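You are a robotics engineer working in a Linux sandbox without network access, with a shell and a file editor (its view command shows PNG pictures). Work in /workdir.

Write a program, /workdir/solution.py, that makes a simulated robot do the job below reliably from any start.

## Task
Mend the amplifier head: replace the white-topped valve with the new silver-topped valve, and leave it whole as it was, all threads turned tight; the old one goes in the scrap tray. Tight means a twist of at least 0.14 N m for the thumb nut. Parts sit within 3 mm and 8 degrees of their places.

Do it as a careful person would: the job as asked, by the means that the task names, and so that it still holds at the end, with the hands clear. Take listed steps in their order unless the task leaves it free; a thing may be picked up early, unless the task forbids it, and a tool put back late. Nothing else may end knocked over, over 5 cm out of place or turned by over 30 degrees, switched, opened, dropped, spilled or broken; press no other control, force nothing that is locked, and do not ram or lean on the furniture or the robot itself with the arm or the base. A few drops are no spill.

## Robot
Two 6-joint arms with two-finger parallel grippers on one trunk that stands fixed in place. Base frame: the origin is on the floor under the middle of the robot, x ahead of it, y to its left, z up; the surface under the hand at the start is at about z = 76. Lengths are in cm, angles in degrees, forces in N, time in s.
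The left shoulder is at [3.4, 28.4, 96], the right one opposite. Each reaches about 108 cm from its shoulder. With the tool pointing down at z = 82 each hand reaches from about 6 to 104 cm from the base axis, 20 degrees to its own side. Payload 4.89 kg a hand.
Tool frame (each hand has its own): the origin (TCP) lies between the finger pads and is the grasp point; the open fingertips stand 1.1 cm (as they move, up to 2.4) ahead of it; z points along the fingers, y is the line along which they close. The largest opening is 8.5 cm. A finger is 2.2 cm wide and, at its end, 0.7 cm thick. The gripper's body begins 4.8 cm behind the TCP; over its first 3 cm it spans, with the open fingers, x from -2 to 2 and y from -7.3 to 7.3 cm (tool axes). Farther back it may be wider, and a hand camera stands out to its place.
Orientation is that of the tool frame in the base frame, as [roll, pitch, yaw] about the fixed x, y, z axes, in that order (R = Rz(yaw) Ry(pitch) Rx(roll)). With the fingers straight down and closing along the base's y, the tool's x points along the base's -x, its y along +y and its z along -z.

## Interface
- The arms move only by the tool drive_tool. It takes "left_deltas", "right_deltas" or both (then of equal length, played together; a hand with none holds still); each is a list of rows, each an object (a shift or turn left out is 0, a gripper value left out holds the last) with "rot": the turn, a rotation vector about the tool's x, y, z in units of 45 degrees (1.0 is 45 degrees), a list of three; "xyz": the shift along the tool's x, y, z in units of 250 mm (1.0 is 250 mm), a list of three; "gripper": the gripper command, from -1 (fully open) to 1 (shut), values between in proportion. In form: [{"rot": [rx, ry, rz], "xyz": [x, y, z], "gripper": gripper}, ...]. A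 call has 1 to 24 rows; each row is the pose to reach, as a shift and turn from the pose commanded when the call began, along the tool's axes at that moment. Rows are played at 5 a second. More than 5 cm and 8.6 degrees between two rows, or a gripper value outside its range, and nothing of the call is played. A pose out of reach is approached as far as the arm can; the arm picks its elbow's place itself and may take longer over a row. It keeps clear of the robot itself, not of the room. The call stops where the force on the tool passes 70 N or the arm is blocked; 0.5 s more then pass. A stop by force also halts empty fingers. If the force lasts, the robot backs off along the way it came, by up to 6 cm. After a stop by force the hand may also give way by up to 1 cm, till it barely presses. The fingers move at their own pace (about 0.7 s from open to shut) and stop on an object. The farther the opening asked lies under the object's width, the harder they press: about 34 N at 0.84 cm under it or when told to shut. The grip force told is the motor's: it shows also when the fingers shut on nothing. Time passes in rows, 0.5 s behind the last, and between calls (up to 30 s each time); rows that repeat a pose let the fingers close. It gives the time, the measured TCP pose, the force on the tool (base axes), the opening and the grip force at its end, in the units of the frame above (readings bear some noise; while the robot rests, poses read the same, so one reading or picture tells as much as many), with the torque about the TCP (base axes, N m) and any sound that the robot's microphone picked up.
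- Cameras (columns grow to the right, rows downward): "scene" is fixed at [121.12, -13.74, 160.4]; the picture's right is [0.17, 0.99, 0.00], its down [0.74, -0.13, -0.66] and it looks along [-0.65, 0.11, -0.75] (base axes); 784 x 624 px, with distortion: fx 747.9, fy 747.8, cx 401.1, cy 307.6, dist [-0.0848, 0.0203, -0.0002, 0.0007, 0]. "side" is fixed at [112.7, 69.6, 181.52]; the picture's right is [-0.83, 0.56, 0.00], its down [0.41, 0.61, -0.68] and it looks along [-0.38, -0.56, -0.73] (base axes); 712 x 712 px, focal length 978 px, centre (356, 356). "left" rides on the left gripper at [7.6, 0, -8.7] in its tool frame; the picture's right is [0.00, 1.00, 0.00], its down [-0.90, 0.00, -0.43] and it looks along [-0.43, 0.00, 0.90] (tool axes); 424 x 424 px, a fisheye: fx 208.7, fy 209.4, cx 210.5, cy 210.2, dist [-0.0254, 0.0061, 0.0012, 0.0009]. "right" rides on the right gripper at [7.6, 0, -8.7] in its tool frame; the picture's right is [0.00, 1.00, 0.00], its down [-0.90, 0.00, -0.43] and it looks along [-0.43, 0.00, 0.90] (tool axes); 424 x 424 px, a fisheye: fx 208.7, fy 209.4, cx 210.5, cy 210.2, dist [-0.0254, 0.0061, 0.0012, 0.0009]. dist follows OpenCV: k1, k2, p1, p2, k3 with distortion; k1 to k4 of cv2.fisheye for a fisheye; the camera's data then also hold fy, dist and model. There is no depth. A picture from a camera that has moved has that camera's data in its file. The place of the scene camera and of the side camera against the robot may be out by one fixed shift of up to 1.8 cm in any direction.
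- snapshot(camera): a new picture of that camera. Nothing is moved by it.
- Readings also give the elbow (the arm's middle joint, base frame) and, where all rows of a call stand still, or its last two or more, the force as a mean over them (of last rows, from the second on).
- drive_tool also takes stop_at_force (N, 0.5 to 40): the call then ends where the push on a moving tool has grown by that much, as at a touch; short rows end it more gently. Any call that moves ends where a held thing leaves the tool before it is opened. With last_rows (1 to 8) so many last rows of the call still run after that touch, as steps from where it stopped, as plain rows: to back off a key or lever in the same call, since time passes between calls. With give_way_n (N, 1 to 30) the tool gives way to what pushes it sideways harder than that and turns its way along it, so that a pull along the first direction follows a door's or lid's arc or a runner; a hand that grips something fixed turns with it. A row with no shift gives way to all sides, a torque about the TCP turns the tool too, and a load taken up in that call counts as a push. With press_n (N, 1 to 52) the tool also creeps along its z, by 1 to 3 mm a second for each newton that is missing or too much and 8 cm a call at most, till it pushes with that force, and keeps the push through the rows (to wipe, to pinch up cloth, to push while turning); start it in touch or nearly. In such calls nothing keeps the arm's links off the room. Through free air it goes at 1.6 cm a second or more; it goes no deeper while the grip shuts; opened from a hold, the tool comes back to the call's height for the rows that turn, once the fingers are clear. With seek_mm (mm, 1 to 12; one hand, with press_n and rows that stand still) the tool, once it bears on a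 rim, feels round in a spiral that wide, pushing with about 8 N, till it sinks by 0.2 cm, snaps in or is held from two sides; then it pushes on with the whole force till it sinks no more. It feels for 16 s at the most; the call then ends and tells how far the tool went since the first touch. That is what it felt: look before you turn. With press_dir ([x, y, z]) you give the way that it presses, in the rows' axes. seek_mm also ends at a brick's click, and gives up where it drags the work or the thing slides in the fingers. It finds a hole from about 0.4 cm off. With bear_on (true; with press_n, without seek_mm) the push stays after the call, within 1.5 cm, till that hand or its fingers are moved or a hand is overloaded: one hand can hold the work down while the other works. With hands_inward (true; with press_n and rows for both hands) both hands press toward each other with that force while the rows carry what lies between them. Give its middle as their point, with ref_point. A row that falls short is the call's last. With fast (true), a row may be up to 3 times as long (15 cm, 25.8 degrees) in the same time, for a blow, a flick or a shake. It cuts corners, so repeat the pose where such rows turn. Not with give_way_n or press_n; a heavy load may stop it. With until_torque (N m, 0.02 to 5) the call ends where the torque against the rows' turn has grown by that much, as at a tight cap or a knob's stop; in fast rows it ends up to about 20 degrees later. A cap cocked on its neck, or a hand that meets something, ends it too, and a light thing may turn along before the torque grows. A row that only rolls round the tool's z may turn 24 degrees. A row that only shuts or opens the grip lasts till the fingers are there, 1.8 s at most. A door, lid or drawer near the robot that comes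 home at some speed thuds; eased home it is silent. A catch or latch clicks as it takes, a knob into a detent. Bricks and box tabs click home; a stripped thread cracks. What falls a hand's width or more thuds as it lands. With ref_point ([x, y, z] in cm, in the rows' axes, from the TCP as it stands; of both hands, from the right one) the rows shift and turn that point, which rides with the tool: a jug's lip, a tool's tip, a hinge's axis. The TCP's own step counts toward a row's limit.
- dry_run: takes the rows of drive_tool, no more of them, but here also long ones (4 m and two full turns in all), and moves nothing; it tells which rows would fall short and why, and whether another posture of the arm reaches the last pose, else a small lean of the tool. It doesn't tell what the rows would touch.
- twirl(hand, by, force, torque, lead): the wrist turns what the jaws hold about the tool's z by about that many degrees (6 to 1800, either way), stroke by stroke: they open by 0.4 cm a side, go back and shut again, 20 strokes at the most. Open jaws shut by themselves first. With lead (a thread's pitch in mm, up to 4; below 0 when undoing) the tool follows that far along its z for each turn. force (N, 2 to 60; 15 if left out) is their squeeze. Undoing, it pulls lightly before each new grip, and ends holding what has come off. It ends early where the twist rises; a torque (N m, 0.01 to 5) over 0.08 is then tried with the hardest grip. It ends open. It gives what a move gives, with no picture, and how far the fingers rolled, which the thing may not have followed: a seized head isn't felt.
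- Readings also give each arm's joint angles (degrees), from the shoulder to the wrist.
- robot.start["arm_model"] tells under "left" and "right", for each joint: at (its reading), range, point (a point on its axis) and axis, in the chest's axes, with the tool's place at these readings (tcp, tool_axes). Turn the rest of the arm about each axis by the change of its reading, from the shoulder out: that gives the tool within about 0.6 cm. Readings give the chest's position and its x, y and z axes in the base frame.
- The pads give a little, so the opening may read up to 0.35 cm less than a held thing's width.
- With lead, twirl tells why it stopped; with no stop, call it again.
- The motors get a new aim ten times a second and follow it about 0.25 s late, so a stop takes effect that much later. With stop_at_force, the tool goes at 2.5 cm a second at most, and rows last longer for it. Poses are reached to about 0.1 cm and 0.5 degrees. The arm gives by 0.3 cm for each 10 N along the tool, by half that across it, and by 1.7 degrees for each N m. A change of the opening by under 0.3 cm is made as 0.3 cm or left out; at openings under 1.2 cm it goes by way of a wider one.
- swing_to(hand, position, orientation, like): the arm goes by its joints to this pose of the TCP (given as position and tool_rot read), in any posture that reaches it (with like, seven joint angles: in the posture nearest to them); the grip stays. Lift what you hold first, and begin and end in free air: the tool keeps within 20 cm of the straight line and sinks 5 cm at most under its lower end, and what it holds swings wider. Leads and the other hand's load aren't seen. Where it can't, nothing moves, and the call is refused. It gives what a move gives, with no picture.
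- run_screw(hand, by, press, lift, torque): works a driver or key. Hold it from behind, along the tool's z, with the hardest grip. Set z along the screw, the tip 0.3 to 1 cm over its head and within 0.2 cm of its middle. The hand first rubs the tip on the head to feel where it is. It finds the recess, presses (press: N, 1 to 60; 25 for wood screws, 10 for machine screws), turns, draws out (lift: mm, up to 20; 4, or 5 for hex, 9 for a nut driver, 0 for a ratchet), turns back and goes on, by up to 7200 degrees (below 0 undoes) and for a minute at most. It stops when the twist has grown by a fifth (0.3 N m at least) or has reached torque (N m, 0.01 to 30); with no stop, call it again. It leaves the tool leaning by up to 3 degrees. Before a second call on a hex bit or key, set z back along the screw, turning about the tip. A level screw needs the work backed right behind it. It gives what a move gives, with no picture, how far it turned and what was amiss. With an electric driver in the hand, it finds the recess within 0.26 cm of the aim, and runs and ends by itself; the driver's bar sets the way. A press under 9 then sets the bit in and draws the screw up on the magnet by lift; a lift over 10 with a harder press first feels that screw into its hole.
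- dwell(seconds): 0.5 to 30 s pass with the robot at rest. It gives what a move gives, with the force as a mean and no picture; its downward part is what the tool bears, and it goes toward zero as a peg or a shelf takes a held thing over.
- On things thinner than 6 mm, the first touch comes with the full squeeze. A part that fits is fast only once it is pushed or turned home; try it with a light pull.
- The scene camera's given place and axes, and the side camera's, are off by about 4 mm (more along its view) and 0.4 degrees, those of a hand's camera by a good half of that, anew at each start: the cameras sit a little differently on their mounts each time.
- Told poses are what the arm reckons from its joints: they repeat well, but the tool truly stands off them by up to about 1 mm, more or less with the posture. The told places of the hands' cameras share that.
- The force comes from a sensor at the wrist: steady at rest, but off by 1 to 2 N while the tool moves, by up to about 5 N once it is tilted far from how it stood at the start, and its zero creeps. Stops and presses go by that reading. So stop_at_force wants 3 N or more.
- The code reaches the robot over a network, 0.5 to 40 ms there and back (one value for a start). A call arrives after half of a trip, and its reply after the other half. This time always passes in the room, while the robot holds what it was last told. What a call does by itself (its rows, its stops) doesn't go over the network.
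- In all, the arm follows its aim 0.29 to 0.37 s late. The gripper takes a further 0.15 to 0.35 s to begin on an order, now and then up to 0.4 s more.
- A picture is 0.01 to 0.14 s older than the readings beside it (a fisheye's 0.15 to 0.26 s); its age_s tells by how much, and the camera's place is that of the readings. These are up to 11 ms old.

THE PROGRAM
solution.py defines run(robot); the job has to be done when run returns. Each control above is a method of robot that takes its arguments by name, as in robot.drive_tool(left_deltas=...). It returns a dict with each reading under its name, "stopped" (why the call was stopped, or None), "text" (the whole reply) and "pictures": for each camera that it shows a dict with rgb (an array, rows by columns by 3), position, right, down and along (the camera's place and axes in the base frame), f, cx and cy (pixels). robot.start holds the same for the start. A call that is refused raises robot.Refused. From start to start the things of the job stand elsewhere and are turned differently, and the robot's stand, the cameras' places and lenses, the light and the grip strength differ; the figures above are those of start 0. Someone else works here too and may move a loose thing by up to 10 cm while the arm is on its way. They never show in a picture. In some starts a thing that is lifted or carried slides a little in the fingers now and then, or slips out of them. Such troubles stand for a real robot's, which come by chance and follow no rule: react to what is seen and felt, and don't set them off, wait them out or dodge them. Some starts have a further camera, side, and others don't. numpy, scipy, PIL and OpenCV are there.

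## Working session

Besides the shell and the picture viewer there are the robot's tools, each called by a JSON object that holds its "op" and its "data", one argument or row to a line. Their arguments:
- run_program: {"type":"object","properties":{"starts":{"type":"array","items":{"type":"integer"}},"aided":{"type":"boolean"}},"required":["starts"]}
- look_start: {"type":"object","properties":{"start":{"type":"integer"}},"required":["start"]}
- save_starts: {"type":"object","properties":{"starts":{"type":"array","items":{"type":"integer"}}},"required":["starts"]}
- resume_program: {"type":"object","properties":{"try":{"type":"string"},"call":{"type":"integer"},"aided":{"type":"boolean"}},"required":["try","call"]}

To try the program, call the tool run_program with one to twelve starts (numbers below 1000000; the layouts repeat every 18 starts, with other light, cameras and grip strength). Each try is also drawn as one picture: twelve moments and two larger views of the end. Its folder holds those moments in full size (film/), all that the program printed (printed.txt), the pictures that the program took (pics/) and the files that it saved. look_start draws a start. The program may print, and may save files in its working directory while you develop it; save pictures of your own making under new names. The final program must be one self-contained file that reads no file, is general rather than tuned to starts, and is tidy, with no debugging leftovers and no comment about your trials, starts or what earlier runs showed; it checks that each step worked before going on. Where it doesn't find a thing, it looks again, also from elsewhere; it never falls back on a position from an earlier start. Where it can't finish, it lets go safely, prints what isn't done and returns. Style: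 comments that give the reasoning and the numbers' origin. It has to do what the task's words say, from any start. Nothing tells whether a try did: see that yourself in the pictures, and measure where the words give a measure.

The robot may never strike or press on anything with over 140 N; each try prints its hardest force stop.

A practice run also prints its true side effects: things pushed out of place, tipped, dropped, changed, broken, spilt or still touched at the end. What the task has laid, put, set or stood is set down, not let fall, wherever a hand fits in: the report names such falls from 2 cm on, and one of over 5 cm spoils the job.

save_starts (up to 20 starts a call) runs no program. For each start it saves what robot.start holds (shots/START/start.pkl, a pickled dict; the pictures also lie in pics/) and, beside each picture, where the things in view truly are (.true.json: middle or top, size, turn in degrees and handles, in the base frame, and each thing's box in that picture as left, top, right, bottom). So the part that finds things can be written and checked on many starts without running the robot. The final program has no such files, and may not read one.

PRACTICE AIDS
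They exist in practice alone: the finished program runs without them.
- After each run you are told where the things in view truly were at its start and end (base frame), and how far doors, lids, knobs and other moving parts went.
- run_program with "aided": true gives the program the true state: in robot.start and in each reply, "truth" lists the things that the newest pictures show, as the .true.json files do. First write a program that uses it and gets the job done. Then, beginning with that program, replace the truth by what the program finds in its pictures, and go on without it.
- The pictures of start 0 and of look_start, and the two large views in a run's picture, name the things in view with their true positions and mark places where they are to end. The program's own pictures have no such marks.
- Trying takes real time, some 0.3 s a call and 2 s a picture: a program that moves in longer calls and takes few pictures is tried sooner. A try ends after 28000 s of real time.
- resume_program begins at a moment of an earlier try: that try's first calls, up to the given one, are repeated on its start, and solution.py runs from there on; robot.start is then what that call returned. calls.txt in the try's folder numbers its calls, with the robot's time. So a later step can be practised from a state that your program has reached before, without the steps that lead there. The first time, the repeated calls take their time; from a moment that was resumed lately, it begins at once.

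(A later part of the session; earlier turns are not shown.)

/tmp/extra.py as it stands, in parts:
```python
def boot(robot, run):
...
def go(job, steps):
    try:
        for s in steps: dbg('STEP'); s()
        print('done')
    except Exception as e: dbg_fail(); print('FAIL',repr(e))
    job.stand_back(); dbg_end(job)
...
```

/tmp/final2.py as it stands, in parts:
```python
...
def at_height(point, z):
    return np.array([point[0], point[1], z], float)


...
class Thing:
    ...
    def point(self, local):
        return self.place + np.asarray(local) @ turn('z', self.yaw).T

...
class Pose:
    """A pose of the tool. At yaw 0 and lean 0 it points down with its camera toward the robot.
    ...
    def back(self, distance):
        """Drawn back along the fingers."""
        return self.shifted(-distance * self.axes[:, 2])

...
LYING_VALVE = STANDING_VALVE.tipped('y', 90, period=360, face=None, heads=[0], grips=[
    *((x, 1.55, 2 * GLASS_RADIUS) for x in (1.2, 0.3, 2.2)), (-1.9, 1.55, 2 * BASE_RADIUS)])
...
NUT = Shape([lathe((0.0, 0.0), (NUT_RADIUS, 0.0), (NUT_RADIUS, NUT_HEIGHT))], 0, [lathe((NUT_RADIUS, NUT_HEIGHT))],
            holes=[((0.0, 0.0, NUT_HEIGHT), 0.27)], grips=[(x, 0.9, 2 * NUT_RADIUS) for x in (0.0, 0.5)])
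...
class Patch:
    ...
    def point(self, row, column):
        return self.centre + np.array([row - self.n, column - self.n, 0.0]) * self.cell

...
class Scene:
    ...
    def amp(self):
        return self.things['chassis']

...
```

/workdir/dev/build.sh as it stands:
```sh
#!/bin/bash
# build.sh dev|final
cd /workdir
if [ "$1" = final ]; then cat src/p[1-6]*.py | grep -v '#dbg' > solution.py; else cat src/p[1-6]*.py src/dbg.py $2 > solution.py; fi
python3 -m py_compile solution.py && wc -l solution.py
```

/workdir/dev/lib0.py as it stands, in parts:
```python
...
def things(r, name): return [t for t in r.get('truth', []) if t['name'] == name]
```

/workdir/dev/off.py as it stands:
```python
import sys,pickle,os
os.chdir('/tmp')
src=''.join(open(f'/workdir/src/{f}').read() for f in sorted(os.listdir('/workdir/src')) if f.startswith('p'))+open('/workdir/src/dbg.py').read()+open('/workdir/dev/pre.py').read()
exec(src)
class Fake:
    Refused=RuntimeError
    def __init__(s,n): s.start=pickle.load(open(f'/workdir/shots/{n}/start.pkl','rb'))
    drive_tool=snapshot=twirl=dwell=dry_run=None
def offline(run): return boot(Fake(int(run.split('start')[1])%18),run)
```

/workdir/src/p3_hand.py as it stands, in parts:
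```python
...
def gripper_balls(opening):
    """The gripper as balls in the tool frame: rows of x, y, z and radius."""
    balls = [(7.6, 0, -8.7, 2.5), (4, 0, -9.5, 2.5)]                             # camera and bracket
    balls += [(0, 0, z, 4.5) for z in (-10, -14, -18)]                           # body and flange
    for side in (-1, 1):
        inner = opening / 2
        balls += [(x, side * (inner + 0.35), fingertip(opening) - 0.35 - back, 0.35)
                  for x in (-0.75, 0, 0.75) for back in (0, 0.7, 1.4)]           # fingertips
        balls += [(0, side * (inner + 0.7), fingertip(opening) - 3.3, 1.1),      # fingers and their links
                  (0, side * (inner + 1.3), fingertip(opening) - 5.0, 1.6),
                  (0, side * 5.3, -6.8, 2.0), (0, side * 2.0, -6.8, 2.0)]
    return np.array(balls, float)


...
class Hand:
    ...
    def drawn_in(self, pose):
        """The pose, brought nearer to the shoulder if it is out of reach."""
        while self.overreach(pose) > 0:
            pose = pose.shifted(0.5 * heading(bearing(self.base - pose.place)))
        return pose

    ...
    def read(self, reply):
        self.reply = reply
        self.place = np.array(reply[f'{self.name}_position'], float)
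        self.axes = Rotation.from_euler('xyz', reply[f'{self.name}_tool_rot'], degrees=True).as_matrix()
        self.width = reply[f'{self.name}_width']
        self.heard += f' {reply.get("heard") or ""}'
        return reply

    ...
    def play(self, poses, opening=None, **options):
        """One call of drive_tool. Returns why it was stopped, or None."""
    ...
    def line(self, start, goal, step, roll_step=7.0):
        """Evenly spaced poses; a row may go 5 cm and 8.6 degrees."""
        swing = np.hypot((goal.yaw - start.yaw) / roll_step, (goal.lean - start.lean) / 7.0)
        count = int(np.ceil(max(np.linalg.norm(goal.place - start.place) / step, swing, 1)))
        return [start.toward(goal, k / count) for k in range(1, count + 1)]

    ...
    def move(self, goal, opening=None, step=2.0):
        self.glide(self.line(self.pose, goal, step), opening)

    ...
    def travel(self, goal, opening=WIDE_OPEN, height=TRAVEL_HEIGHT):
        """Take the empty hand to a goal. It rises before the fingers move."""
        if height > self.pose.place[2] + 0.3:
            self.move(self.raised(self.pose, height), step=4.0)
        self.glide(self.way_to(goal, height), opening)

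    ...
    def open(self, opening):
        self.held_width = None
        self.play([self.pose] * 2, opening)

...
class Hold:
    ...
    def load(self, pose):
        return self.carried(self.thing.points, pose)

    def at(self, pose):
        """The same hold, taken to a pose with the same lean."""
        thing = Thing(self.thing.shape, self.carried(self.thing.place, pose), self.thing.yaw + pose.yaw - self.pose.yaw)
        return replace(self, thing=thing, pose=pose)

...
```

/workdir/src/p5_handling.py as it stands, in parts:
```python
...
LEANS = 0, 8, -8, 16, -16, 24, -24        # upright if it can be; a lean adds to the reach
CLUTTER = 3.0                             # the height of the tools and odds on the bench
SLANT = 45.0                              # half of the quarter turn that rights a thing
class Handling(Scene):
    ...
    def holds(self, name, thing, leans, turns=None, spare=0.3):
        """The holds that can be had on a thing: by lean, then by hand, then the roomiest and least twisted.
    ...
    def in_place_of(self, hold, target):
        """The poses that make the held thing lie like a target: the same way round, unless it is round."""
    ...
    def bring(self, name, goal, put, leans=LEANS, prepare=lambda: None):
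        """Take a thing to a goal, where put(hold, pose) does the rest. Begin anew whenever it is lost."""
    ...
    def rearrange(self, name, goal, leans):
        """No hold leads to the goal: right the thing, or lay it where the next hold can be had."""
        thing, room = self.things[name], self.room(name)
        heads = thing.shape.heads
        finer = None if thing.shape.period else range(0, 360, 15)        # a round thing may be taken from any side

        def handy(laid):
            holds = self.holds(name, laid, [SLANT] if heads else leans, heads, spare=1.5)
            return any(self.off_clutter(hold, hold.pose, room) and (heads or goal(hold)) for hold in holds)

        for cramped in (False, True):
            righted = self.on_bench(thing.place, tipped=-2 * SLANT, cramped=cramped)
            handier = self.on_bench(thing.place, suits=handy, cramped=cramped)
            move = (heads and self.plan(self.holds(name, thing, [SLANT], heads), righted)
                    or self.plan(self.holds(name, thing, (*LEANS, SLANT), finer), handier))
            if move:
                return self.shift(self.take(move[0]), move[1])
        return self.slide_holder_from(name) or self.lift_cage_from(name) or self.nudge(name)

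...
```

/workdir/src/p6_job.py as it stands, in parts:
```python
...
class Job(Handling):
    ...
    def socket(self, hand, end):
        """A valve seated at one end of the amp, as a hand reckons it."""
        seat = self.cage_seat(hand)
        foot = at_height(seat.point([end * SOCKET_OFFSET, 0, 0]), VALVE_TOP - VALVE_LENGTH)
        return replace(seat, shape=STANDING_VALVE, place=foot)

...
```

```bash
cd /workdir && kill -- -$(cat /tmp/bash_jobs.1000/5607a506d7bc/pid); cat > dev/z3.py <<'E'
import time
exec(open('/workdir/dev/off.py').read())
job = offline('071_start172')
job.things.pop('left nut')
for x in (86.0, 87.0, 87.39, 88.5, 90.5, 93.5):
    t=time.time()
    nut = job.things['right nut'] = Thing(NUT, np.array([x, 0.67, 76.]), 0.0)
    hs = list(job.holds('right nut', nut, (0,2,4,6,8,12,16,24,32,45,-4,-8,-16), range(0,360,15)))
    print(x, sorted({(h.hand.name[0], h.pose.lean, round(h.pose.yaw)) for h in hs}), round(time.time()-t,1))
E
python3 dev/z3.py
```

```text
86.0 [('l', 0, -180)] 1.6
87.0 [('l', 0, -180), ('l', 2, -180), ('l', 2, -165), ('l', 4, -180), ('l', 4, -165), ('r', 2, 180), ('r', 4, 165), ('r', 4, 180)] 1.2
87.39 [('l', 2, -180), ('l', 2, -165), ('l', 4, -180), ('l', 4, -165), ('l', 6, -180), ('l', 6, -165), ('r', 2, 180), ('r', 4, 165), ('r', 4, 180), ('r', 6, 165), ('r', 6, 180)] 1.0
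88.5 [('l', 4, -180), ('l', 4, -165), ('l', 6, -180), ('l', 6, -165), ('l', 6, -150), ('l', 8, -180), ('l', 8, -165), ('l', 8, -150), ('l', 12, -150), ('r', 6, -135), ('r', 6, 165), ('r', 6, 180), ('r', 8, -135), ('r', 8, 165), ('r', 8, 180)] 0.8
90.5 [('l', -16, -75), ('l', -16, -60), ('l', 8, -180), ('l', 8, 120), ('l', 8, 135), ('l', 12, -180), ('l', 12, -165), ('l', 12, 105), ('l', 12, 120), ('l', 12, 135), ('l', 16, -180), ('l', 16, -165), ('l', 16, -150), ('l', 16, 105), ('l', 16, 120), ('l', 16, 135), ('r', -16, 60), ('r', -16, 75), ('r', 12, -135), ('r', 12, -120), ('r', 12, 165), ('r', 12, 180), ('r', 16, -135), ('r', 16, -120), ('r', 16, -105), ('r', 16, 150), ('r', 16, 165), ('r', 16, 180)] 0.5
93.5 [('l', -16, -45), ('l', -16, -30), ('l', 16, -180), ('l', 16, 120), ('l', 16, 135), ('r', -16, 45), ('r', 16, -135), ('r', 16, 180)] 0.3
```

```bash
cd /workdir && cat > dev/z4.py <<'E'
import sys
exec(open('/workdir/dev/off.py').read())
for run in ('071_start172', '071_start173'):
    job = offline(run)
    job.things.pop('left nut'); job.things.pop('right nut')
    on = dict(job.things); off = dict(on); off.pop('cage')
    off['old valve'], off['kept valve'] = (job.socket(job.right, end) for end in (-1, 1))
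    print(run, job.amp.place)
    for x in [6.7, 7.2, 7.8, 8.4, 9, 10, 11, 12, 14, 16, 18, 20]:
        row = []
        for y in range(-18, 19, 3):
            nut = Thing(NUT, job.amp.point([y, -x, 0]), 0.0); c = '.'
            for c1, things, leans in (('g', on, (*LEANS, 45)), ('F', on, (4,-4,12,-12,20,-20,28,-28,32,-32)), ('O', off, range(-32, 33, 4))):
                job.things = dict(things)
                if next(job.holds('right nut', nut, leans, range(0, 360, 15)), None): c = c1; break
            row.append(c)
        print(f'{x:5}', ' '.join(row), flush=True)
E
time python3 dev/z4.py
```

```text
071_start172 [78.51  4.98 76.  ]
  6.7 g g g . . . . . . . g g g
  7.2 g g g . . . . . . . g g g
  7.8 g g g g g g F g g g g g g
  8.4 g g g g g g g g g g g g g
    9 g g g g F g g g g g g g g
   10 g g g g g g g g g g g g g
   11 g g g g g g g g g g g g g
   12 g g g g g g g g g g g g g
   14 g g g g g g g g g g g g g
   16 g g g g g g g g g g g g g
   18 g g g F F F g g g g g g g
   20 g g F . . . F F g g g g g
071_start173 [83.49 -5.03 76.  ]
  6.7 g g . . . . . . . . . g g
  7.2 g g F . . . . . . . . g g
  7.8 g g g . . . . . . . . g g
  8.4 g g g g F . . . . . . g g
    9 g g g g F O O O . . . g g
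   10 g g g g g g O O . . . g g
   11 g g g g g g g O . . F g g
   12 g g g g g g g F F g g g g
   14 g g g g g g F . . F g g g
   16 g g g g F F . . . . . F g
   18 g g F F . . . . . . . . .
   20 F . . . . . . . . . . . .
real	3m5.846s
user	3m5.280s
sys	0m0.055s
```

```bash
cd /workdir && python3 - <<'E'
p='src/p5_handling.py'; s=open(p).read()
def rep(a,b):
    global s
    assert s.count(a)==1,a
    s=s.replace(a,b)
rep('''CLUTTER = 3.0 ''','''HALF_LEANS = 4, -4, 12, -12, 20, -20      # just behind the amp, too little is out of reach and too much meets the cage
CLUTTER = 3.0 ''')
rep("(*LEANS, SLANT), finer)","(*LEANS, *HALF_LEANS, SLANT), finer)")
open(p,'w').write(s)
E
cat dev/y5.py; cat > dev/z5.py <<'E'
def run(robot):
    job = boot(robot, '071_start172')
    for name in ('left', 'right'):
        tr = job.things[f'{name} transformer']
        job.things[f'{name} nut'] = Thing(NUT, at_height(tr.place, tr.top), job.amp.yaw)
    shelf = job.things.pop('right nut')
    job.last_seen = {'right nut': Thing(NUT, np.array([79.5, -3.86, 90.0])), 'tray': job.things['tray'],
                     'new valve': Thing(LYING_VALVE, job.amp.point([26, 0, 0]))}
    steps = [s for _, s in job.steps()]
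    go(job, [steps[1], lambda: job.bring('right nut', lambda hold: job.in_place_of(hold, shelf), job.set_down, [0])] + steps[4:])
E
cat dev/pre.py dev/z5.py > /tmp/extra.py; dev/build.sh dev /tmp/extra.py; awk 'length>120' src/p*.py | grep -v '#dbg'
```

```text
exec(open('/workdir/dev/off.py').read())
for run in ('060_start117', '060_start119', '060_start126'):
    job = offline(run)
    job.things.pop('left nut')
    print(run, job.amp.place)
    for x in np.arange(14, -14, -2.0):
        row = ''
        for y in np.arange(20, -21, -2.0):
            p = job.amp.place + [x, y, 0]
            p[2] = job.floor_under(p)
            nut = Thing(NUT, p)
            if min(t.distance(nut.points + UP * 0.3).min() for t in job.things.values()) == 0: row += '#'; continue
            if next(job.holds('left nut', nut, (*LEANS, SLANT)), None): row += '.'
            elif next(job.holds('left nut', nut, (*LEANS, SLANT), range(0, 360, 15)), None): row += '+'
            else: row += 'x'
        print(f'{x:5.0f} {row}')
1808 solution.py
```

{"op": "resume_program", "data": {
  "try": "071_start172",
  "call": 191
}}

```text
start 172: the program ran to its end; ended at 577 s after 64 calls; force stops 0; side effects: none; picture: runs/072_start172/film.png
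truly, at the start (base frame, cm): valve cage middle [78.5, 5.0, 85.0], turned -90.0 degrees; silver-topped valve middle [78.5, 7.2, 84.2], turned -90.0 degrees; silver-topped valve middle [80.9, 25.4, 77.5], turned -171.0 degrees; thumb nut middle [78.5, 10.4, 89.5], turned -90.0 degrees; thumb nut middle [78.5, -0.4, 89.5], turned -90.0 degrees; white-topped valve middle [78.5, 2.8, 84.2], turned -90.0 degrees; scrap top [75.5, -22.1, 76.4], turned -87.0 degrees; scrap tray middle [75.5, -22.1, 77.4], turned -87.0 degrees
truly, at the end (base frame, cm): valve cage middle [78.5, 5.0, 85.0], turned -90.0 degrees; silver-topped valve middle [78.5, 7.2, 84.2], turned -90.0 degrees; silver-topped valve middle [80.9, 25.4, 77.5], turned -171.0 degrees; thumb nut middle [79.8, 15.2, 86.7], turned -67.0 degrees; thumb nut middle [87.4, 0.7, 76.5], turned -29.0 degrees; white-topped valve middle [78.5, 2.8, 84.2], turned -90.0 degrees; scrap top [75.5, -22.1, 76.4], turned -87.0 degrees
FAIL Trouble('the right nut lies where the fingers do not fit')
```

```bash
cd /workdir && sed -n '/STEP/,$p' runs/072_start172/log.txt | cut -c1-220 | tail -100
```

```text
*0 [0] STEP
 1 [446] r 17x [ 48. -45. 110.] 0 0 err [-0.05  0.05 -0.05] o=8.5 w=8.53 gf=0.1 f=[0.3, 1.0, -0.8] m=0.0   
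 2 [449] l 14x [ 78.46  29.48 102.  ] -90 0 err [0.   0.02 0.05] o=8.5 w=8.53 gf=0.0 f=[-0.1, 0.7, -0.1] m=0.0   
 3 [450] l 2x [ 78.46  29.48 102.  ] -90 0 err [-0.01  0.03  0.05] o=None w=8.53 gf=0.0 f=[0.1, 0.7, 0.1] m=0.01   
 4 [450] snap left
*4 [450] find new valve ((LYING_VALVE [77.98 17.47 86.15] 256.16 0.53) (LYING_VALVE [80.75 25.57 76.  ] 267.30 0.75) (STANDING_VALVE [80.44 29.28 76.  ] 0.00 0.72) (STANDING_VALVE [80.17 25.53 76.  ] 0.00 0.57))
 5 [455] l 10x [79.43 24.85 95.2 ] -152 0 err [-0.05 -0.01  0.05] o=8.5 w=8.53 gf=0.1 f=[-0.3, 0.9, -0.3] m=0.05   
 6 [456] l 2x [79.43 24.85 95.2 ] -152 0 err [-0.04 -0.01  0.07] o=None w=8.53 gf=0.0 f=[-0.2, 1.2, 0.0] m=0.03   
 7 [456] snap left
 8 [460] l 14x [81.46 24.25 95.2 ] -62 0 err [0.03 0.   0.04] o=8.5 w=8.53 gf=0.0 f=[-0.5, 0.8, -0.1] m=0.01   
 9 [461] l 2x [81.46 24.25 95.2 ] -62 0 err [0.03 0.01 0.06] o=None w=8.53 gf=0.1 f=[-0.1, 0.7, 0.2] m=0.02   
 10 [461] snap left
*10 [461]   whiteness (6.67 8.04)
*10 [461]   whiteness (107.80 32.21)
*10 [461] confirm ((LYING_VALVE [80.87 25.58 76.  ] 269.53 0.79) (STANDING_VALVE [80.24 28.42 76.  ] 0.00 0.37))
*10 [461] STEP
 11 [465] l 14x [ 48.  45. 110.] 0 0 err [ 0.02 -0.04 -0.03] o=8.5 w=8.53 gf=0.0 f=[0.2, 0.4, 0.0] m=0.03   
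 12 [470] r 24x [ 76.8   -5.51 102.32] 162 0 err [-0.    0.01 -0.02] o=8.5 w=8.53 gf=0.1 f=[0.3, 0.7, -0.3] m=0.0   
 13 [471] r 2x [ 78.    -3.86 102.  ] 168 0 err [-0.06  0.01 -0.04] o=8.5 w=8.53 gf=0.1 f=[0.1, 0.8, -0.3] m=0.0   
 14 [472] r 2x [ 78.    -3.86 102.  ] 168 0 err [-0.05  0.01 -0.02] o=None w=8.53 gf=0.1 f=[0.6, 1.0, -0.6] m=0.0   
 15 [472] snap right
*15 [472] find right nut ((NUT [87.46  0.71 76.  ] 0.00 0.90) (NUT [101.1  -11.96  76.  ] 0.00 0.62) (NUT_ON_RIM [87.44  1.01 76.  ] 81.16 0.81) (NUT_ON_RIM [101.38 -11.52  76.  ] -2.86 0.65))
 16 [479] r 24x [ 49.2  -43.35 109.68] 7 0 err [-0.09  0.05 -0.04] o=8.5 w=8.53 gf=0.0 f=[0.7, 1.1, 0.0] m=-0.01   
 17 [480] r 2x [ 48. -45. 110.] 0 0 err [-0.1   0.06 -0.06] o=8.5 w=8.53 gf=0.1 f=[1.0, 1.1, -0.1] m=0.0   
 18 [485] l 20x [84.61  2.66 95.2 ] 132 0 err [-0.04 -0.04  0.01] o=8.5 w=8.53 gf=0.0 f=[-0.3, 0.8, 0.3] m=0.02   
 19 [486] l 2x [84.61  2.66 95.2 ] 132 0 err [-0.    0.03  0.  ] o=None w=8.53 gf=0.2 f=[-0.4, 1.0, -0.1] m=0.03   
 20 [486] snap left
 21 [491] l 24x [84.08  1.66 95.2 ] -32 0 err [0.02 0.04 0.02] o=8.5 w=8.53 gf=0.0 f=[0.3, 1.0, 0.2] m=0.01   
 22 [495] l 16x [83.75  1.04 95.2 ] -135 0 err [ 0.04 -0.02  0.01] o=8.5 w=8.53 gf=0.0 f=[-0.5, 0.9, -0.2] m=0.02   
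 23 [496] l 2x [83.75  1.04 95.2 ] -135 0 err [ 0.05 -0.02  0.01] o=None w=8.53 gf=0.0 f=[-0.4, 0.7, -0.3] m=0.03   
 24 [496] snap left
*24 [496]   false nut? [87.34  0.73 76.  ] 0.67 ()
*24 [496]   false nut? [87.55  1.1  76.  ] 0.62 ()
*24 [496] confirm ((NUT [87.34  0.73 76.  ] 0.00 0.67) (NUT_ON_RIM [87.55  1.1  76.  ] 64.17 0.62))
 26 [501] l 11x [86.81  0.73 84.53] -180 4 err [-0.01  0.01 -0.01] o=8.5 w=8.53 gf=0.0 f=[-0.2, 0.6, -0.2] m=0.02   
 27 [502] l 2x [86.81  0.73 84.53] -180 4 err [0.   0.02 0.01] o=None w=8.53 gf=0.0 f=[-0.1, 0.7, 0.2] m=0.03   
 28 [502] snap left
*28 [502] take right nut [87.34  0.73 76.  ] 180.00 -> [87.45  0.74 76.  ] 180.00 0.51 left -180.00 4
*28 [502] again right nut the right nut is not where it was
 29 [503] l 3x [85.92  1.18 95.2 ] -180 4 err [ 0.07 -0.01  0.03] o=None w=8.53 gf=0.1 f=[-0.1, 0.6, 0.0] m=0.01   
 30 [505] l 4x [ 81.85   2.79 102.  ] -169 0 err [-0.02 -0.03  0.06] o=8.5 w=8.53 gf=0.1 f=[-0.1, 0.8, 0.2] m=0.01   
 31 [506] l 2x [ 81.85   2.79 102.  ] -169 0 err [-0.02 -0.03  0.01] o=None w=8.53 gf=0.0 f=[0.2, 0.6, 0.1] m=0.04   
 32 [506] snap left
*32 [506] find right nut ((NUT [87.33  0.76 76.  ] 0.00 0.74) (NUT_ON_RIM [87.46  1.19 76.  ] 82.92 0.65))
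 33 [512] l 24x [83.32  2.75 98.2 ] -1 0 err [0.03 0.03 0.08] o=8.5 w=8.53 gf=0.2 f=[0.0, 0.6, 0.3] m=0.02   
 34 [517] l 20x [84.48  2.71 95.2 ] 132 0 err [-0.    0.04  0.01] o=8.5 w=8.53 gf=0.0 f=[0.1, 0.8, -0.1] m=0.04   
 35 [518] l 2x [84.48  2.71 95.2 ] 132 0 err [-0.    0.03  0.03] o=None w=8.53 gf=0.1 f=[-0.1, 0.7, 0.0] m=0.03   
 36 [518] snap left
 37 [524] l 24x [84.22  1.57 95.2 ] -32 0 err [0.05 0.04 0.09] o=8.5 w=8.53 gf=0.1 f=[-0.2, 1.0, -0.1] m=0.01   
 38 [528] l 16x [84.06  0.86 95.2 ] -135 0 err [-0.   -0.    0.05] o=8.5 w=8.53 gf=0.1 f=[0.3, 0.5, 0.2] m=0.02   
 39 [529] l 2x [84.06  0.86 95.2 ] -135 0 err [-0.01 -0.    0.05] o=None w=8.53 gf=0.0 f=[0.2, 0.6, -0.1] m=0.02   
 40 [529] snap left
*40 [529]   false nut? [87.36  0.67 76.  ] 0.69 ()
*40 [529]   false nut? [87.59  1.03 76.  ] 0.63 ()
*40 [529] confirm ((NUT [87.36  0.67 76.  ] 0.00 0.69) (NUT_ON_RIM [87.59  1.03 76.  ] 54.01 0.63))
 42 [534] l 11x [86.83  0.67 84.53] -180 4 err [-0.05 -0.    0.06] o=8.5 w=8.53 gf=0.0 f=[0.0, 0.4, 0.1] m=0.03   
 43 [534] l 2x [86.83  0.67 84.53] -180 4 err [-0.05  0.01  0.06] o=None w=8.53 gf=0.0 f=[0.2, 0.6, 0.0] m=0.02   
 44 [534] snap left
*44 [534] take right nut [87.36  0.67 76.  ] 180.00 -> [87.34  0.75 76.  ] 180.00 0.45 left -180.00 4
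 45 [536] l 1x [86.9   0.67 83.53] -180 4 err [-0.01  0.03  0.02] o=3.8000000000000003 w=3.8 gf=0.0 f=[-0.3, 0.5, 0.4] m=0.02   
 46 [537] l 2x [86.9   0.67 83.53] -180 4 err [-0.01  0.03  0.03] o=3.8000000000000003 w=3.8 gf=0.0 f=[-0.4, 0.4, 0.5] m=0.01   
 47 [540] l 13x [87.25  0.67 78.55] -180 4 err [-0.17 -0.05  2.49] o=None w=3.8 gf=0.2 f=[0.2, 0.3, 0.2] m=0.03 stop_at_force=6.00 stopped in row 9 (left hand)=the force on the tool changed by as much as was asked; the c
 48 [541] l 2x [87.08  0.62 81.04] -180 4 err [ 0.01 -0.01  0.01] o=3.8000000000000003 w=3.8 gf=0.0 f=[0.1, 0.8, 0.1] m=0.02   
 49 [542] l 4x [86.95  0.62 83.04] -180 4 err [ 0.01  0.05 -0.02] o=None w=3.8 gf=0.1 f=[0.2, 0.4, -0.4] m=0.0   
 50 [543] l 2x [86.75  0.62 86.03] -180 4 err [-0.03  0.07  0.03] o=None w=3.8 gf=0.1 f=[-0.2, 0.6, 0.1] m=0.02   
*50 [543] again right nut the fingers met something on their way down
 51 [544] l 3x [85.86  1.07 95.2 ] -180 4 err [-0.11  0.09 -0.09] o=None w=3.8 gf=0.0 f=[0.0, 0.4, -0.3] m=0.0   
 52 [547] l 4x [ 81.86   2.74 102.  ] -169 0 err [-0.06  0.19 -0.03] o=8.5 w=8.53 gf=0.1 f=[0.0, 0.8, -0.1] m=0.03   
 53 [548] l 2x [ 81.86   2.74 102.  ] -169 0 err [-0.06  0.18 -0.03] o=None w=8.53 gf=0.1 f=[0.0, 0.3, -0.2] m=0.02   
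 54 [548] snap left
*54 [548] find right nut ((NUT [87.42  0.82 76.  ] 0.00 0.71) (NUT_ON_RIM [87.58  1.2  76.  ] 68.11 0.63) (NUT_ON_RIM [101.27 -20.05  76.  ] 105.94 0.61))
 55 [554] l 24x [83.37  2.76 98.2 ] -1 0 err [-0.13  0.14 -0.07] o=8.5 w=8.53 gf=0.0 f=[-0.6, 0.7, 0.1] m=0.03   
 56 [559] l 20x [84.57  2.78 95.2 ] 132 0 err [-0.07  0.09 -0.08] o=8.5 w=8.53 gf=0.0 f=[0.1, 0.5, 0.7] m=0.04   
 57 [560] l 2x [84.57  2.78 95.2 ] 132 0 err [-0.07  0.09 -0.07] o=None w=8.53 gf=0.0 f=[0.0, 0.6, 0.4] m=0.04   
 58 [560] snap left
 59 [566] l 24x [84.03  1.78 95.2 ] -32 0 err [-0.03  0.15 -0.02] o=8.5 w=8.53 gf=0.0 f=[0.2, 0.4, 0.0] m=0.01   
 60 [570] l 16x [83.7   1.16 95.2 ] -135 0 err [-0.07  0.08 -0.03] o=8.5 w=8.53 gf=0.1 f=[-0.2, 0.6, 0.2] m=0.01   
 61 [571] l 2x [83.7   1.16 95.2 ] -135 0 err [-0.07  0.09 -0.03] o=None w=8.53 gf=0.1 f=[-0.2, 0.6, -0.2] m=0.01   
 62 [571] snap left
*62 [571]   false nut? [87.33  0.69 76.  ] 0.69 ()
*62 [571]   false nut? [87.49  1.08 76.  ] 0.63 ()
*62 [571] confirm ((NUT [87.33  0.69 76.  ] 0.00 0.69) (NUT_ON_RIM [87.49  1.08 76.  ] 69.90 0.63))
*62 [571] Traceback (most recent call last):
  File "solution.py", line 1792, in go
    for s in steps: dbg('STEP'); s()
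                                 ~^^
  File "solution.py", line 1808, in <lambda>
    go(job, [steps[1], lambda: job.bring('right nut', lambda hold: job.in_place_of(hold, shelf), job.set_down, [0])] + steps[4:])
                               ~~~~~~~~~^^^^^^^^^^^^^^^^^^^^^^^^^^^^^^^^^^^^^^^^^^^^^^^^^^^^^^^^^^^^^^^^^^^^^^^^^^^
  File "solution.py", line 1293, in bring
    self.nudge(name)
    ~~~~~~~~~~^^^^^^
  File "solution.py", line 1371, in nudge
    raise Trouble(f'the {name} lies where the fingers do not fit')
<run_path>.Trouble: the right nut lies where the fingers do not fit

 63 [572] r 2x [ 48. -45. 110.] 0 0 err [-0.09  0.07 -0.06] o=8.5 w=8.53 gf=0.1 f=[0.5, 0.8, -0.2] m=0.01   
 64 [577] l 21x [ 48.  45. 110.] 0 0 err [-0.01  0.34 -0.46] o=8.5 w=8.53 gf=0.1 f=[0.0, 0.2, 0.0] m=0.01   
*64 [577] END real 81.58
```

```bash
cd /workdir && cat > dev/z6.py <<'E'
def run(robot):
    job = boot(robot, '071_start172')
    h = job.left
    goal = Pose(np.array([87.25, 0.67, 78.55]), -180, 4)
    for pose in h.line(h.pose, goal, 0.5):
        st = h.play([pose], stop_at_force=12)
        r = h.reply
        print(h.place, r['left_contact_force'], r['left_moment'], r['left_joint angles'], st)
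        if st: break
    robot.snapshot(camera='scene'); robot.snapshot(camera='left')
E
cat dev/pre.py dev/z6.py > /tmp/extra.py; dev/build.sh dev /tmp/extra.py
```

```text
1808 solution.py
```

{"op": "resume_program", "data": {
  "try": "072_start172",
  "call": 237
}}

```text
start 172: the program ran to its end; ended at 544 s after 10 calls; force stops 0; side effects: none; picture: runs/073_start172/film.png
truly, at the start (base frame, cm): valve cage middle [78.5, 5.0, 85.0], turned -90.0 degrees; silver-topped valve middle [78.5, 7.2, 84.2], turned -90.0 degrees; silver-topped valve middle [80.9, 25.4, 77.5], turned -171.0 degrees; thumb nut middle [78.5, 10.4, 89.5], turned -90.0 degrees; thumb nut middle [78.5, -0.4, 89.5], turned -90.0 degrees; white-topped valve middle [78.5, 2.8, 84.2], turned -90.0 degrees; scrap top [75.5, -22.1, 76.4], turned -87.0 degrees; scrap tray middle [75.5, -22.1, 77.4], turned -87.0 degrees
truly, at the end (base frame, cm): valve cage middle [78.5, 5.0, 85.0], turned -90.0 degrees; silver-topped valve middle [78.5, 7.2, 84.2], turned -90.0 degrees; silver-topped valve middle [80.9, 25.4, 77.5], turned -171.0 degrees; thumb nut middle [79.8, 15.2, 86.7], turned -67.0 degrees; thumb nut middle [87.4, 0.7, 76.5], turned -29.0 degrees; white-topped valve middle [78.5, 2.8, 84.2], turned -90.0 degrees; scrap top [75.5, -22.1, 76.4], turned -87.0 degrees; amp head middle [77.8, 5.0, 83.1], turned -90.0 degrees; sanding block middle [97.0, 2.0, 77.3], turned -20.0 degrees; cross screwdriver middle [95.0, -21.0, 77.5], turned -82.0 degrees; flat screwdriver middle [100.5, -21.0, 77.5], turned -86.0 degrees; rosewood blank middle [107.0, 15.0, 76.3], turned -87.0 degrees; brass control plate middle [111.0, -5.0, 76.1], turned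 -70.0 degrees; scrap tray middle [75.5, -22.1, 77.4], turned -87.0 degrees; brass slide middle [118.0, 2.0, 79.0], turned -90.0 degrees; valve holder middle [76.4, 31.1, 77.0], turned -105.0 degrees
[86.89  0.69 83.17] [0.0, 0.5, 0.6] [-0.1, -0.02, 0.04] [18.9, 68.4, 0.0, 29.0, 101.0, 91.4, -161.0] None
[86.96  0.71 82.67] [-0.1, 0.6, 0.3] [-0.12, -0.04, 0.01] [18.9, 68.7, 0.0, 29.0, 101.4, 91.4, -161.0] None
[86.96  0.68 82.17] [0.1, 0.9, -0.1] [-0.13, -0.02, 0.02] [18.9, 68.9, 0.0, 29.3, 101.9, 91.4, -161.0] None
[87.06  0.68 81.79] [-0.5, 0.9, -0.1] [-0.13, -0.1, 0.01] [18.9, 69.3, 0.0, 29.0, 102.1, 91.4, -161.0] None
[87.08  0.71 81.25] [-0.1, 0.6, 0.3] [-0.09, -0.02, 0.04] [18.9, 69.6, 0.0, 29.3, 102.6, 91.4, -161.0] None
[87.05  0.67 81.02] [-0.5, 0.9, 3.4] [-0.19, 0.1, 0.0] [18.9, 69.7, 0.0, 29.3, 102.6, 91.3, -161.0] None
[87.09  0.68 80.95] [-0.4, 0.5, 10.9] [-0.17, 0.58, 0.03] [18.8, 70.2, 0.0, 28.3, 101.7, 91.0, -161.1] None
[87.1   0.69 80.82] [0.4, 0.2, 0.0] [-0.04, 0.0, 0.0] [18.8, 70.0, 0.0, 28.9, 102.4, 90.9, -161.1] stopped in row 1 (left hand): the force on the tool changed by as much as was asked; the commanded pose now lies on the row's line, as far along as the tool got
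```

```bash
cd /workdir && ls runs/073_start172/pics | tail -6; python3 - <<'E'
import cv2,glob,numpy as np
p=sorted(glob.glob('runs/073_start172/pics/*scene.png'))[-1]
im=cv2.imread(p); print(im.shape)
cv2.imwrite('/tmp/g.png',cv2.resize(im[180:600,250:600],None,fx=2.5,fy=2.5,interpolation=cv2.INTER_CUBIC))
E
ls runs/073_start172/pics | grep -c side
```

```text
288_scene.json
288_scene.png
289_left.json
289_left.png
(624, 784, 3)
0
```

View /tmp/g.png

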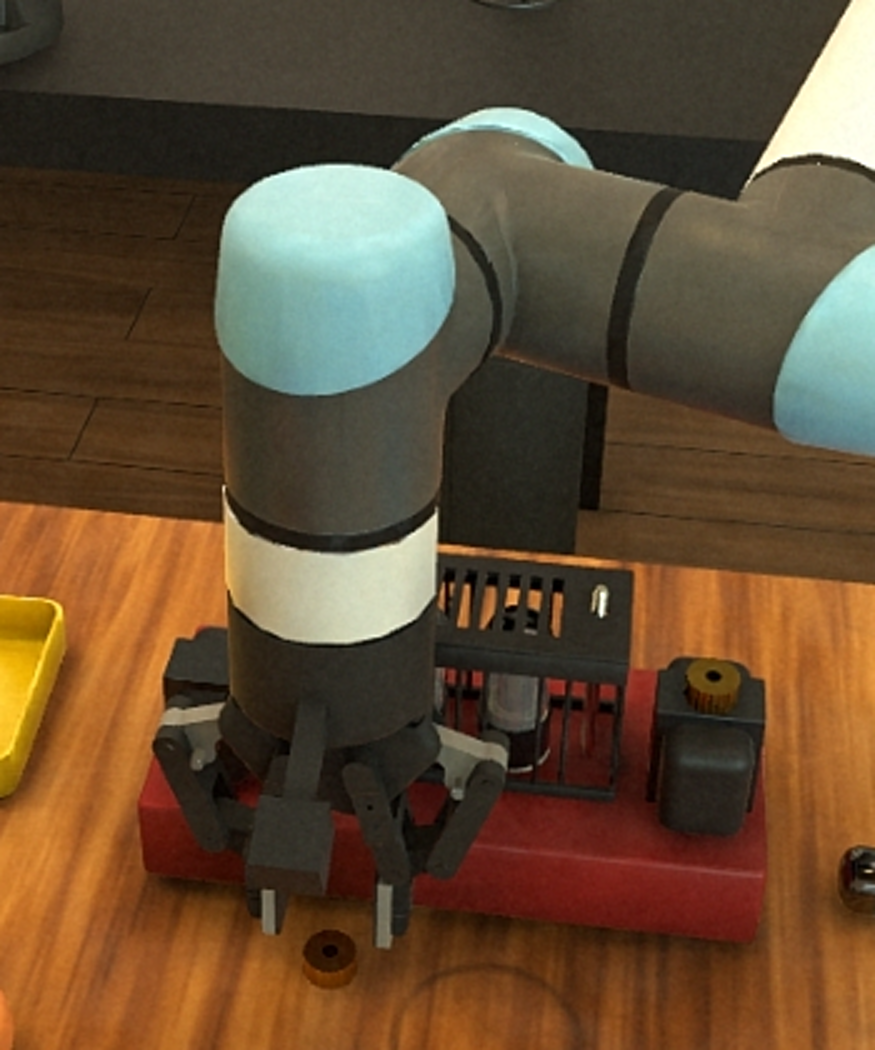

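```bash
cd /workdir && cat > dev/z7.py <<'E'
def run(robot):
    job = boot(robot, '071_start172')
    h = job.left
    h.move(h.pose.back(6)); h.move(h.drawn_in(h.pose.at(100)))
    for yaw in (-90, 0):
        h.travel(Pose(np.array([75.0, -5.0, 100.0]), yaw, 0), 3.8); h.play([h.pose]*2)
        print(h.place, h.reply['left_tool_rot'])
        robot.snapshot(camera='scene')
E
cat dev/pre.py dev/z7.py > /tmp/extra.py; dev/build.sh dev /tmp/extra.py
```

```text
1806 solution.py
```

{"op": "resume_program", "data": {
  "try": "072_start172",
  "call": 237
}}

```text
start 172: the program ran to its end; ended at 549 s after 8 calls; force stops 0; side effects: none; picture: runs/074_start172/film.png
truly, at the start (base frame, cm): valve cage middle [78.5, 5.0, 85.0], turned -90.0 degrees; silver-topped valve middle [78.5, 7.2, 84.2], turned -90.0 degrees; silver-topped valve middle [80.9, 25.4, 77.5], turned -171.0 degrees; thumb nut middle [78.5, 10.4, 89.5], turned -90.0 degrees; thumb nut middle [78.5, -0.4, 89.5], turned -90.0 degrees; white-topped valve middle [78.5, 2.8, 84.2], turned -90.0 degrees; scrap top [75.5, -22.1, 76.4], turned -87.0 degrees; scrap tray middle [75.5, -22.1, 77.4], turned -87.0 degrees
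truly, at the end (base frame, cm): valve cage middle [78.5, 5.0, 85.0], turned -90.0 degrees; silver-topped valve middle [78.5, 7.2, 84.2], turned -90.0 degrees; silver-topped valve middle [80.9, 25.4, 77.5], turned -171.0 degrees; thumb nut middle [79.8, 15.2, 86.7], turned -67.0 degrees; thumb nut middle [87.4, 0.7, 76.5], turned -29.0 degrees; white-topped valve middle [78.5, 2.8, 84.2], turned -90.0 degrees; scrap top [75.5, -22.1, 76.4], turned -87.0 degrees; amp head middle [77.8, 5.0, 83.1], turned -90.0 degrees; scrap tray middle [75.5, -22.1, 77.4], turned -87.0 degrees; sanding block middle [97.0, 2.0, 77.3], turned -20.0 degrees; cross screwdriver middle [95.0, -21.0, 77.5], turned -82.0 degrees; flat screwdriver middle [100.5, -21.0, 77.5], turned -86.0 degrees; valve holder middle [76.4, 31.1, 77.0], turned -105.0 degrees; brass control plate middle [111.0, -5.0, 76.1], turned -70.0 degrees; rosewood blank middle [107.0, 15.0, 76.3], turned -87.0 degrees
[ 74.93  -4.99 100.03] [179.8, 0.2, 89.9]
[ 74.93  -5.01 100.  ] [180.0, 0.3, 179.7]
```

```bash
cd /workdir && python3 - <<'E'
import cv2,glob,json,numpy as np
from scipy.spatial.transform import Rotation as R
ps=sorted(glob.glob('runs/074_start172/pics/*scene.png'))[-2:]
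out=[]
for p,(pos,rot) in zip(ps,(([74.93,-4.99,100.03],[179.8,0.2,89.9]),([74.93,-5.01,100.],[180,.3,179.7]))):
    im=cv2.imread(p); c=json.load(open(p[:-3]+'json')); 
    A=np.array([c['right'],c['down'],c['along']]); K=np.array([[c.get('f',c.get('fx')),0,c['cx']],[0,c.get('fy',c.get('f')),c['cy']],[0,0,1]])
    def pr(P):
        P=np.array(pos)+np.array(P,float)@R.from_euler('xyz',rot,degrees=True).as_matrix().T
        return cv2.projectPoints((P-c['position'])@A.T,np.zeros(3),np.zeros(3),K,np.array(c.get('dist',[0]*5),float))[0].reshape(-1,2)
    o=pr([[0,0,-8]])[0].astype(int); S=4; h=110
    crop=cv2.resize(im[o[1]-h:o[1]+h,o[0]-h:o[0]+h],None,fx=S,fy=S,interpolation=cv2.INTER_CUBIC)
    crop=(255*(crop/255.)**0.6).astype(np.uint8)
    for P,col in (([0,0,0],(0,255,0)),([-5.3,0,-8],(0,0,255)),([0,0,-8],(255,0,0)),([7.6,0,-8.7],(0,255,255))):
        q=((pr([P])[0]-o+h)*S).astype(int); cv2.circle(crop,tuple(int(v) for v in q),5,col,-1)
    out.append(crop)
cv2.imwrite('/tmp/g.png',np.hstack(out))
E
```

```text
(no output)
```

View /tmp/g.png

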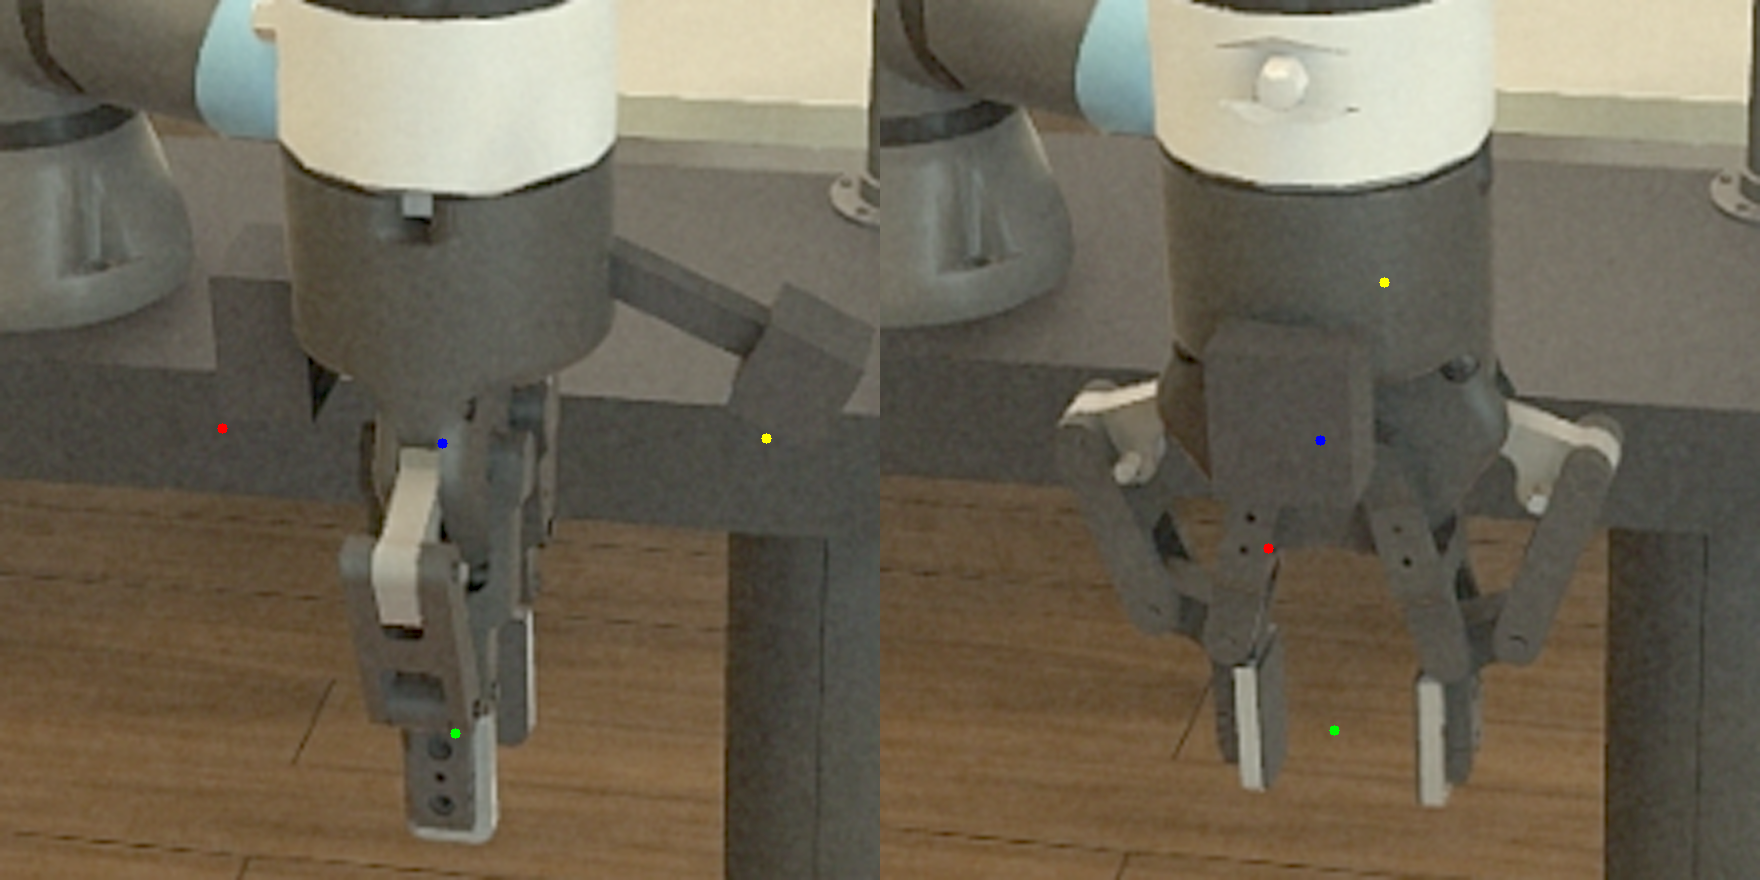

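```bash
cd /workdir && python3 - <<'E'
p='src/p3_hand.py'; s=open(p).read()
a='''    for side in (-1, 1):
        inner = opening / 2
'''
assert s.count(a)==1
s=s.replace(a,'''    for side in (-1, 1):
        balls += [(-4.6, side * 0.9, z, 0.8) for z in (-8.7, -10.5, -12.3)]      # the box opposite the camera
        inner = opening / 2
''')
open(p,'w').write(s)
E
cat > dev/z4.py <<'E'
import sys
exec(open('/workdir/dev/off.py').read())
for run in sys.argv[1:]:
    job = offline(run)
    job.things.pop('left nut'); job.things.pop('right nut')
    on = dict(job.things); off = dict(on); off.pop('cage')
    off['old valve'], off['kept valve'] = (job.socket(job.right, end) for end in (-1, 1))
    out = f'{run} {job.amp.place}\n'
    for x in [6.7, 7.2, 7.8, 8.4, 9, 9.5, 10, 11, 12, 14]:
        row = []
        for y in range(-15, 16, 3):
            nut = Thing(NUT, job.amp.point([y, -x, 0]), 0.0); c = '.'
            for c1, things, leans in (('g', on, (*LEANS, 45)), ('F', on, HALF_LEANS), ('2', on, (2, 6, 10)), ('O', off, (*LEANS, *HALF_LEANS))):
                job.things = dict(things)
                if next(job.holds('right nut', nut, leans, range(0, 360, 15)), None): c = c1; break
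            row.append(c)
        out += f'{x:5} ' + ' '.join(row) + '\n'
    print(out, flush=True)
E
time (python3 dev/z4.py 071_start172 071_start167 & python3 dev/z4.py 071_start173 071_start168; wait); grep -h "valve cage middle" -o runs/066_*/printed.txt | head -1; python3 - <<'E'
import json,glob,collections
c=collections.Counter()
for n in range(18):
    for f in glob.glob(f'/workdir/shots/{n}/pics/*scene*.true.json'):
        d=json.load(open(f)); d=d if isinstance(d,list) else d.get('things',d)
        for t in d:
            if t['name']=='valve cage': c[round(t['centre'][0],1)]+=1
print(sorted(c.items()))
E
```

```text
071_start172 [78.51  4.98 76.  ]
  6.7 g g . . . . . . . g g
  7.2 g g . . . . . . . g g
  7.8 g g g O O F g g g g g
  8.4 g g g O g F g g g g g
    9 g g g 2 g g g g g g g
  9.5 g g g g F g g g g g g
   10 g g g g g g g g g g g
   11 g g g g g g g g g g g
   12 g g g g g g g g g g g
   14 g g g g g g g g g g g

071_start173 [83.49 -5.03 76.  ]
  6.7 g . . . . . . . . . g
  7.2 g F . . . . . . . . g
  7.8 g g . . . . . . . . g
  8.4 g g g O . . . . . . g
    9 g g g O O . . . . . g
  9.5 g g g g 2 O . . . . g
   10 g g g g g O . . . . g
   11 g g g g g F O . . F g
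   12 g g g g g g F F g g g
   14 g g g g g F . . F g g

071_start167 [73.51 -0.01 76.  ]
  6.7 g g O . . . . . O g g
  7.2 g g g O g g g . g g g
  7.8 g g g g g g g g g g g
  8.4 g g g g g g g g g g g
    9 g g g g g g g g g g g
  9.5 g g g g g g g g g g g
   10 g g g g g g g g g g g
   11 g g g g g g g g g g g
   12 g g g g g g g g g g g
   14 g g g g g g g g g g g

071_start168 [63.49 -0.08 76.  ]
  6.7 g g O O . . . O O g g
  7.2 g g g g g g g g g g g
  7.8 g g g g g g g g g g g
  8.4 g g g g g g g g g g g
    9 g g g g g g g g g g g
  9.5 g g g g g g g g g g g
   10 g g g g g g g g g g g
   11 g g g g g g g g g g g
   12 g g g g g g g g g g g
   14 g g g g g g g g g g g

[(53.5, 1), (63.5, 3), (68.5, 3), (73.5, 4), (78.5, 4), (83.5, 3)]
real	2m39.902s
user	5m14.022s
sys	0m0.114s
```

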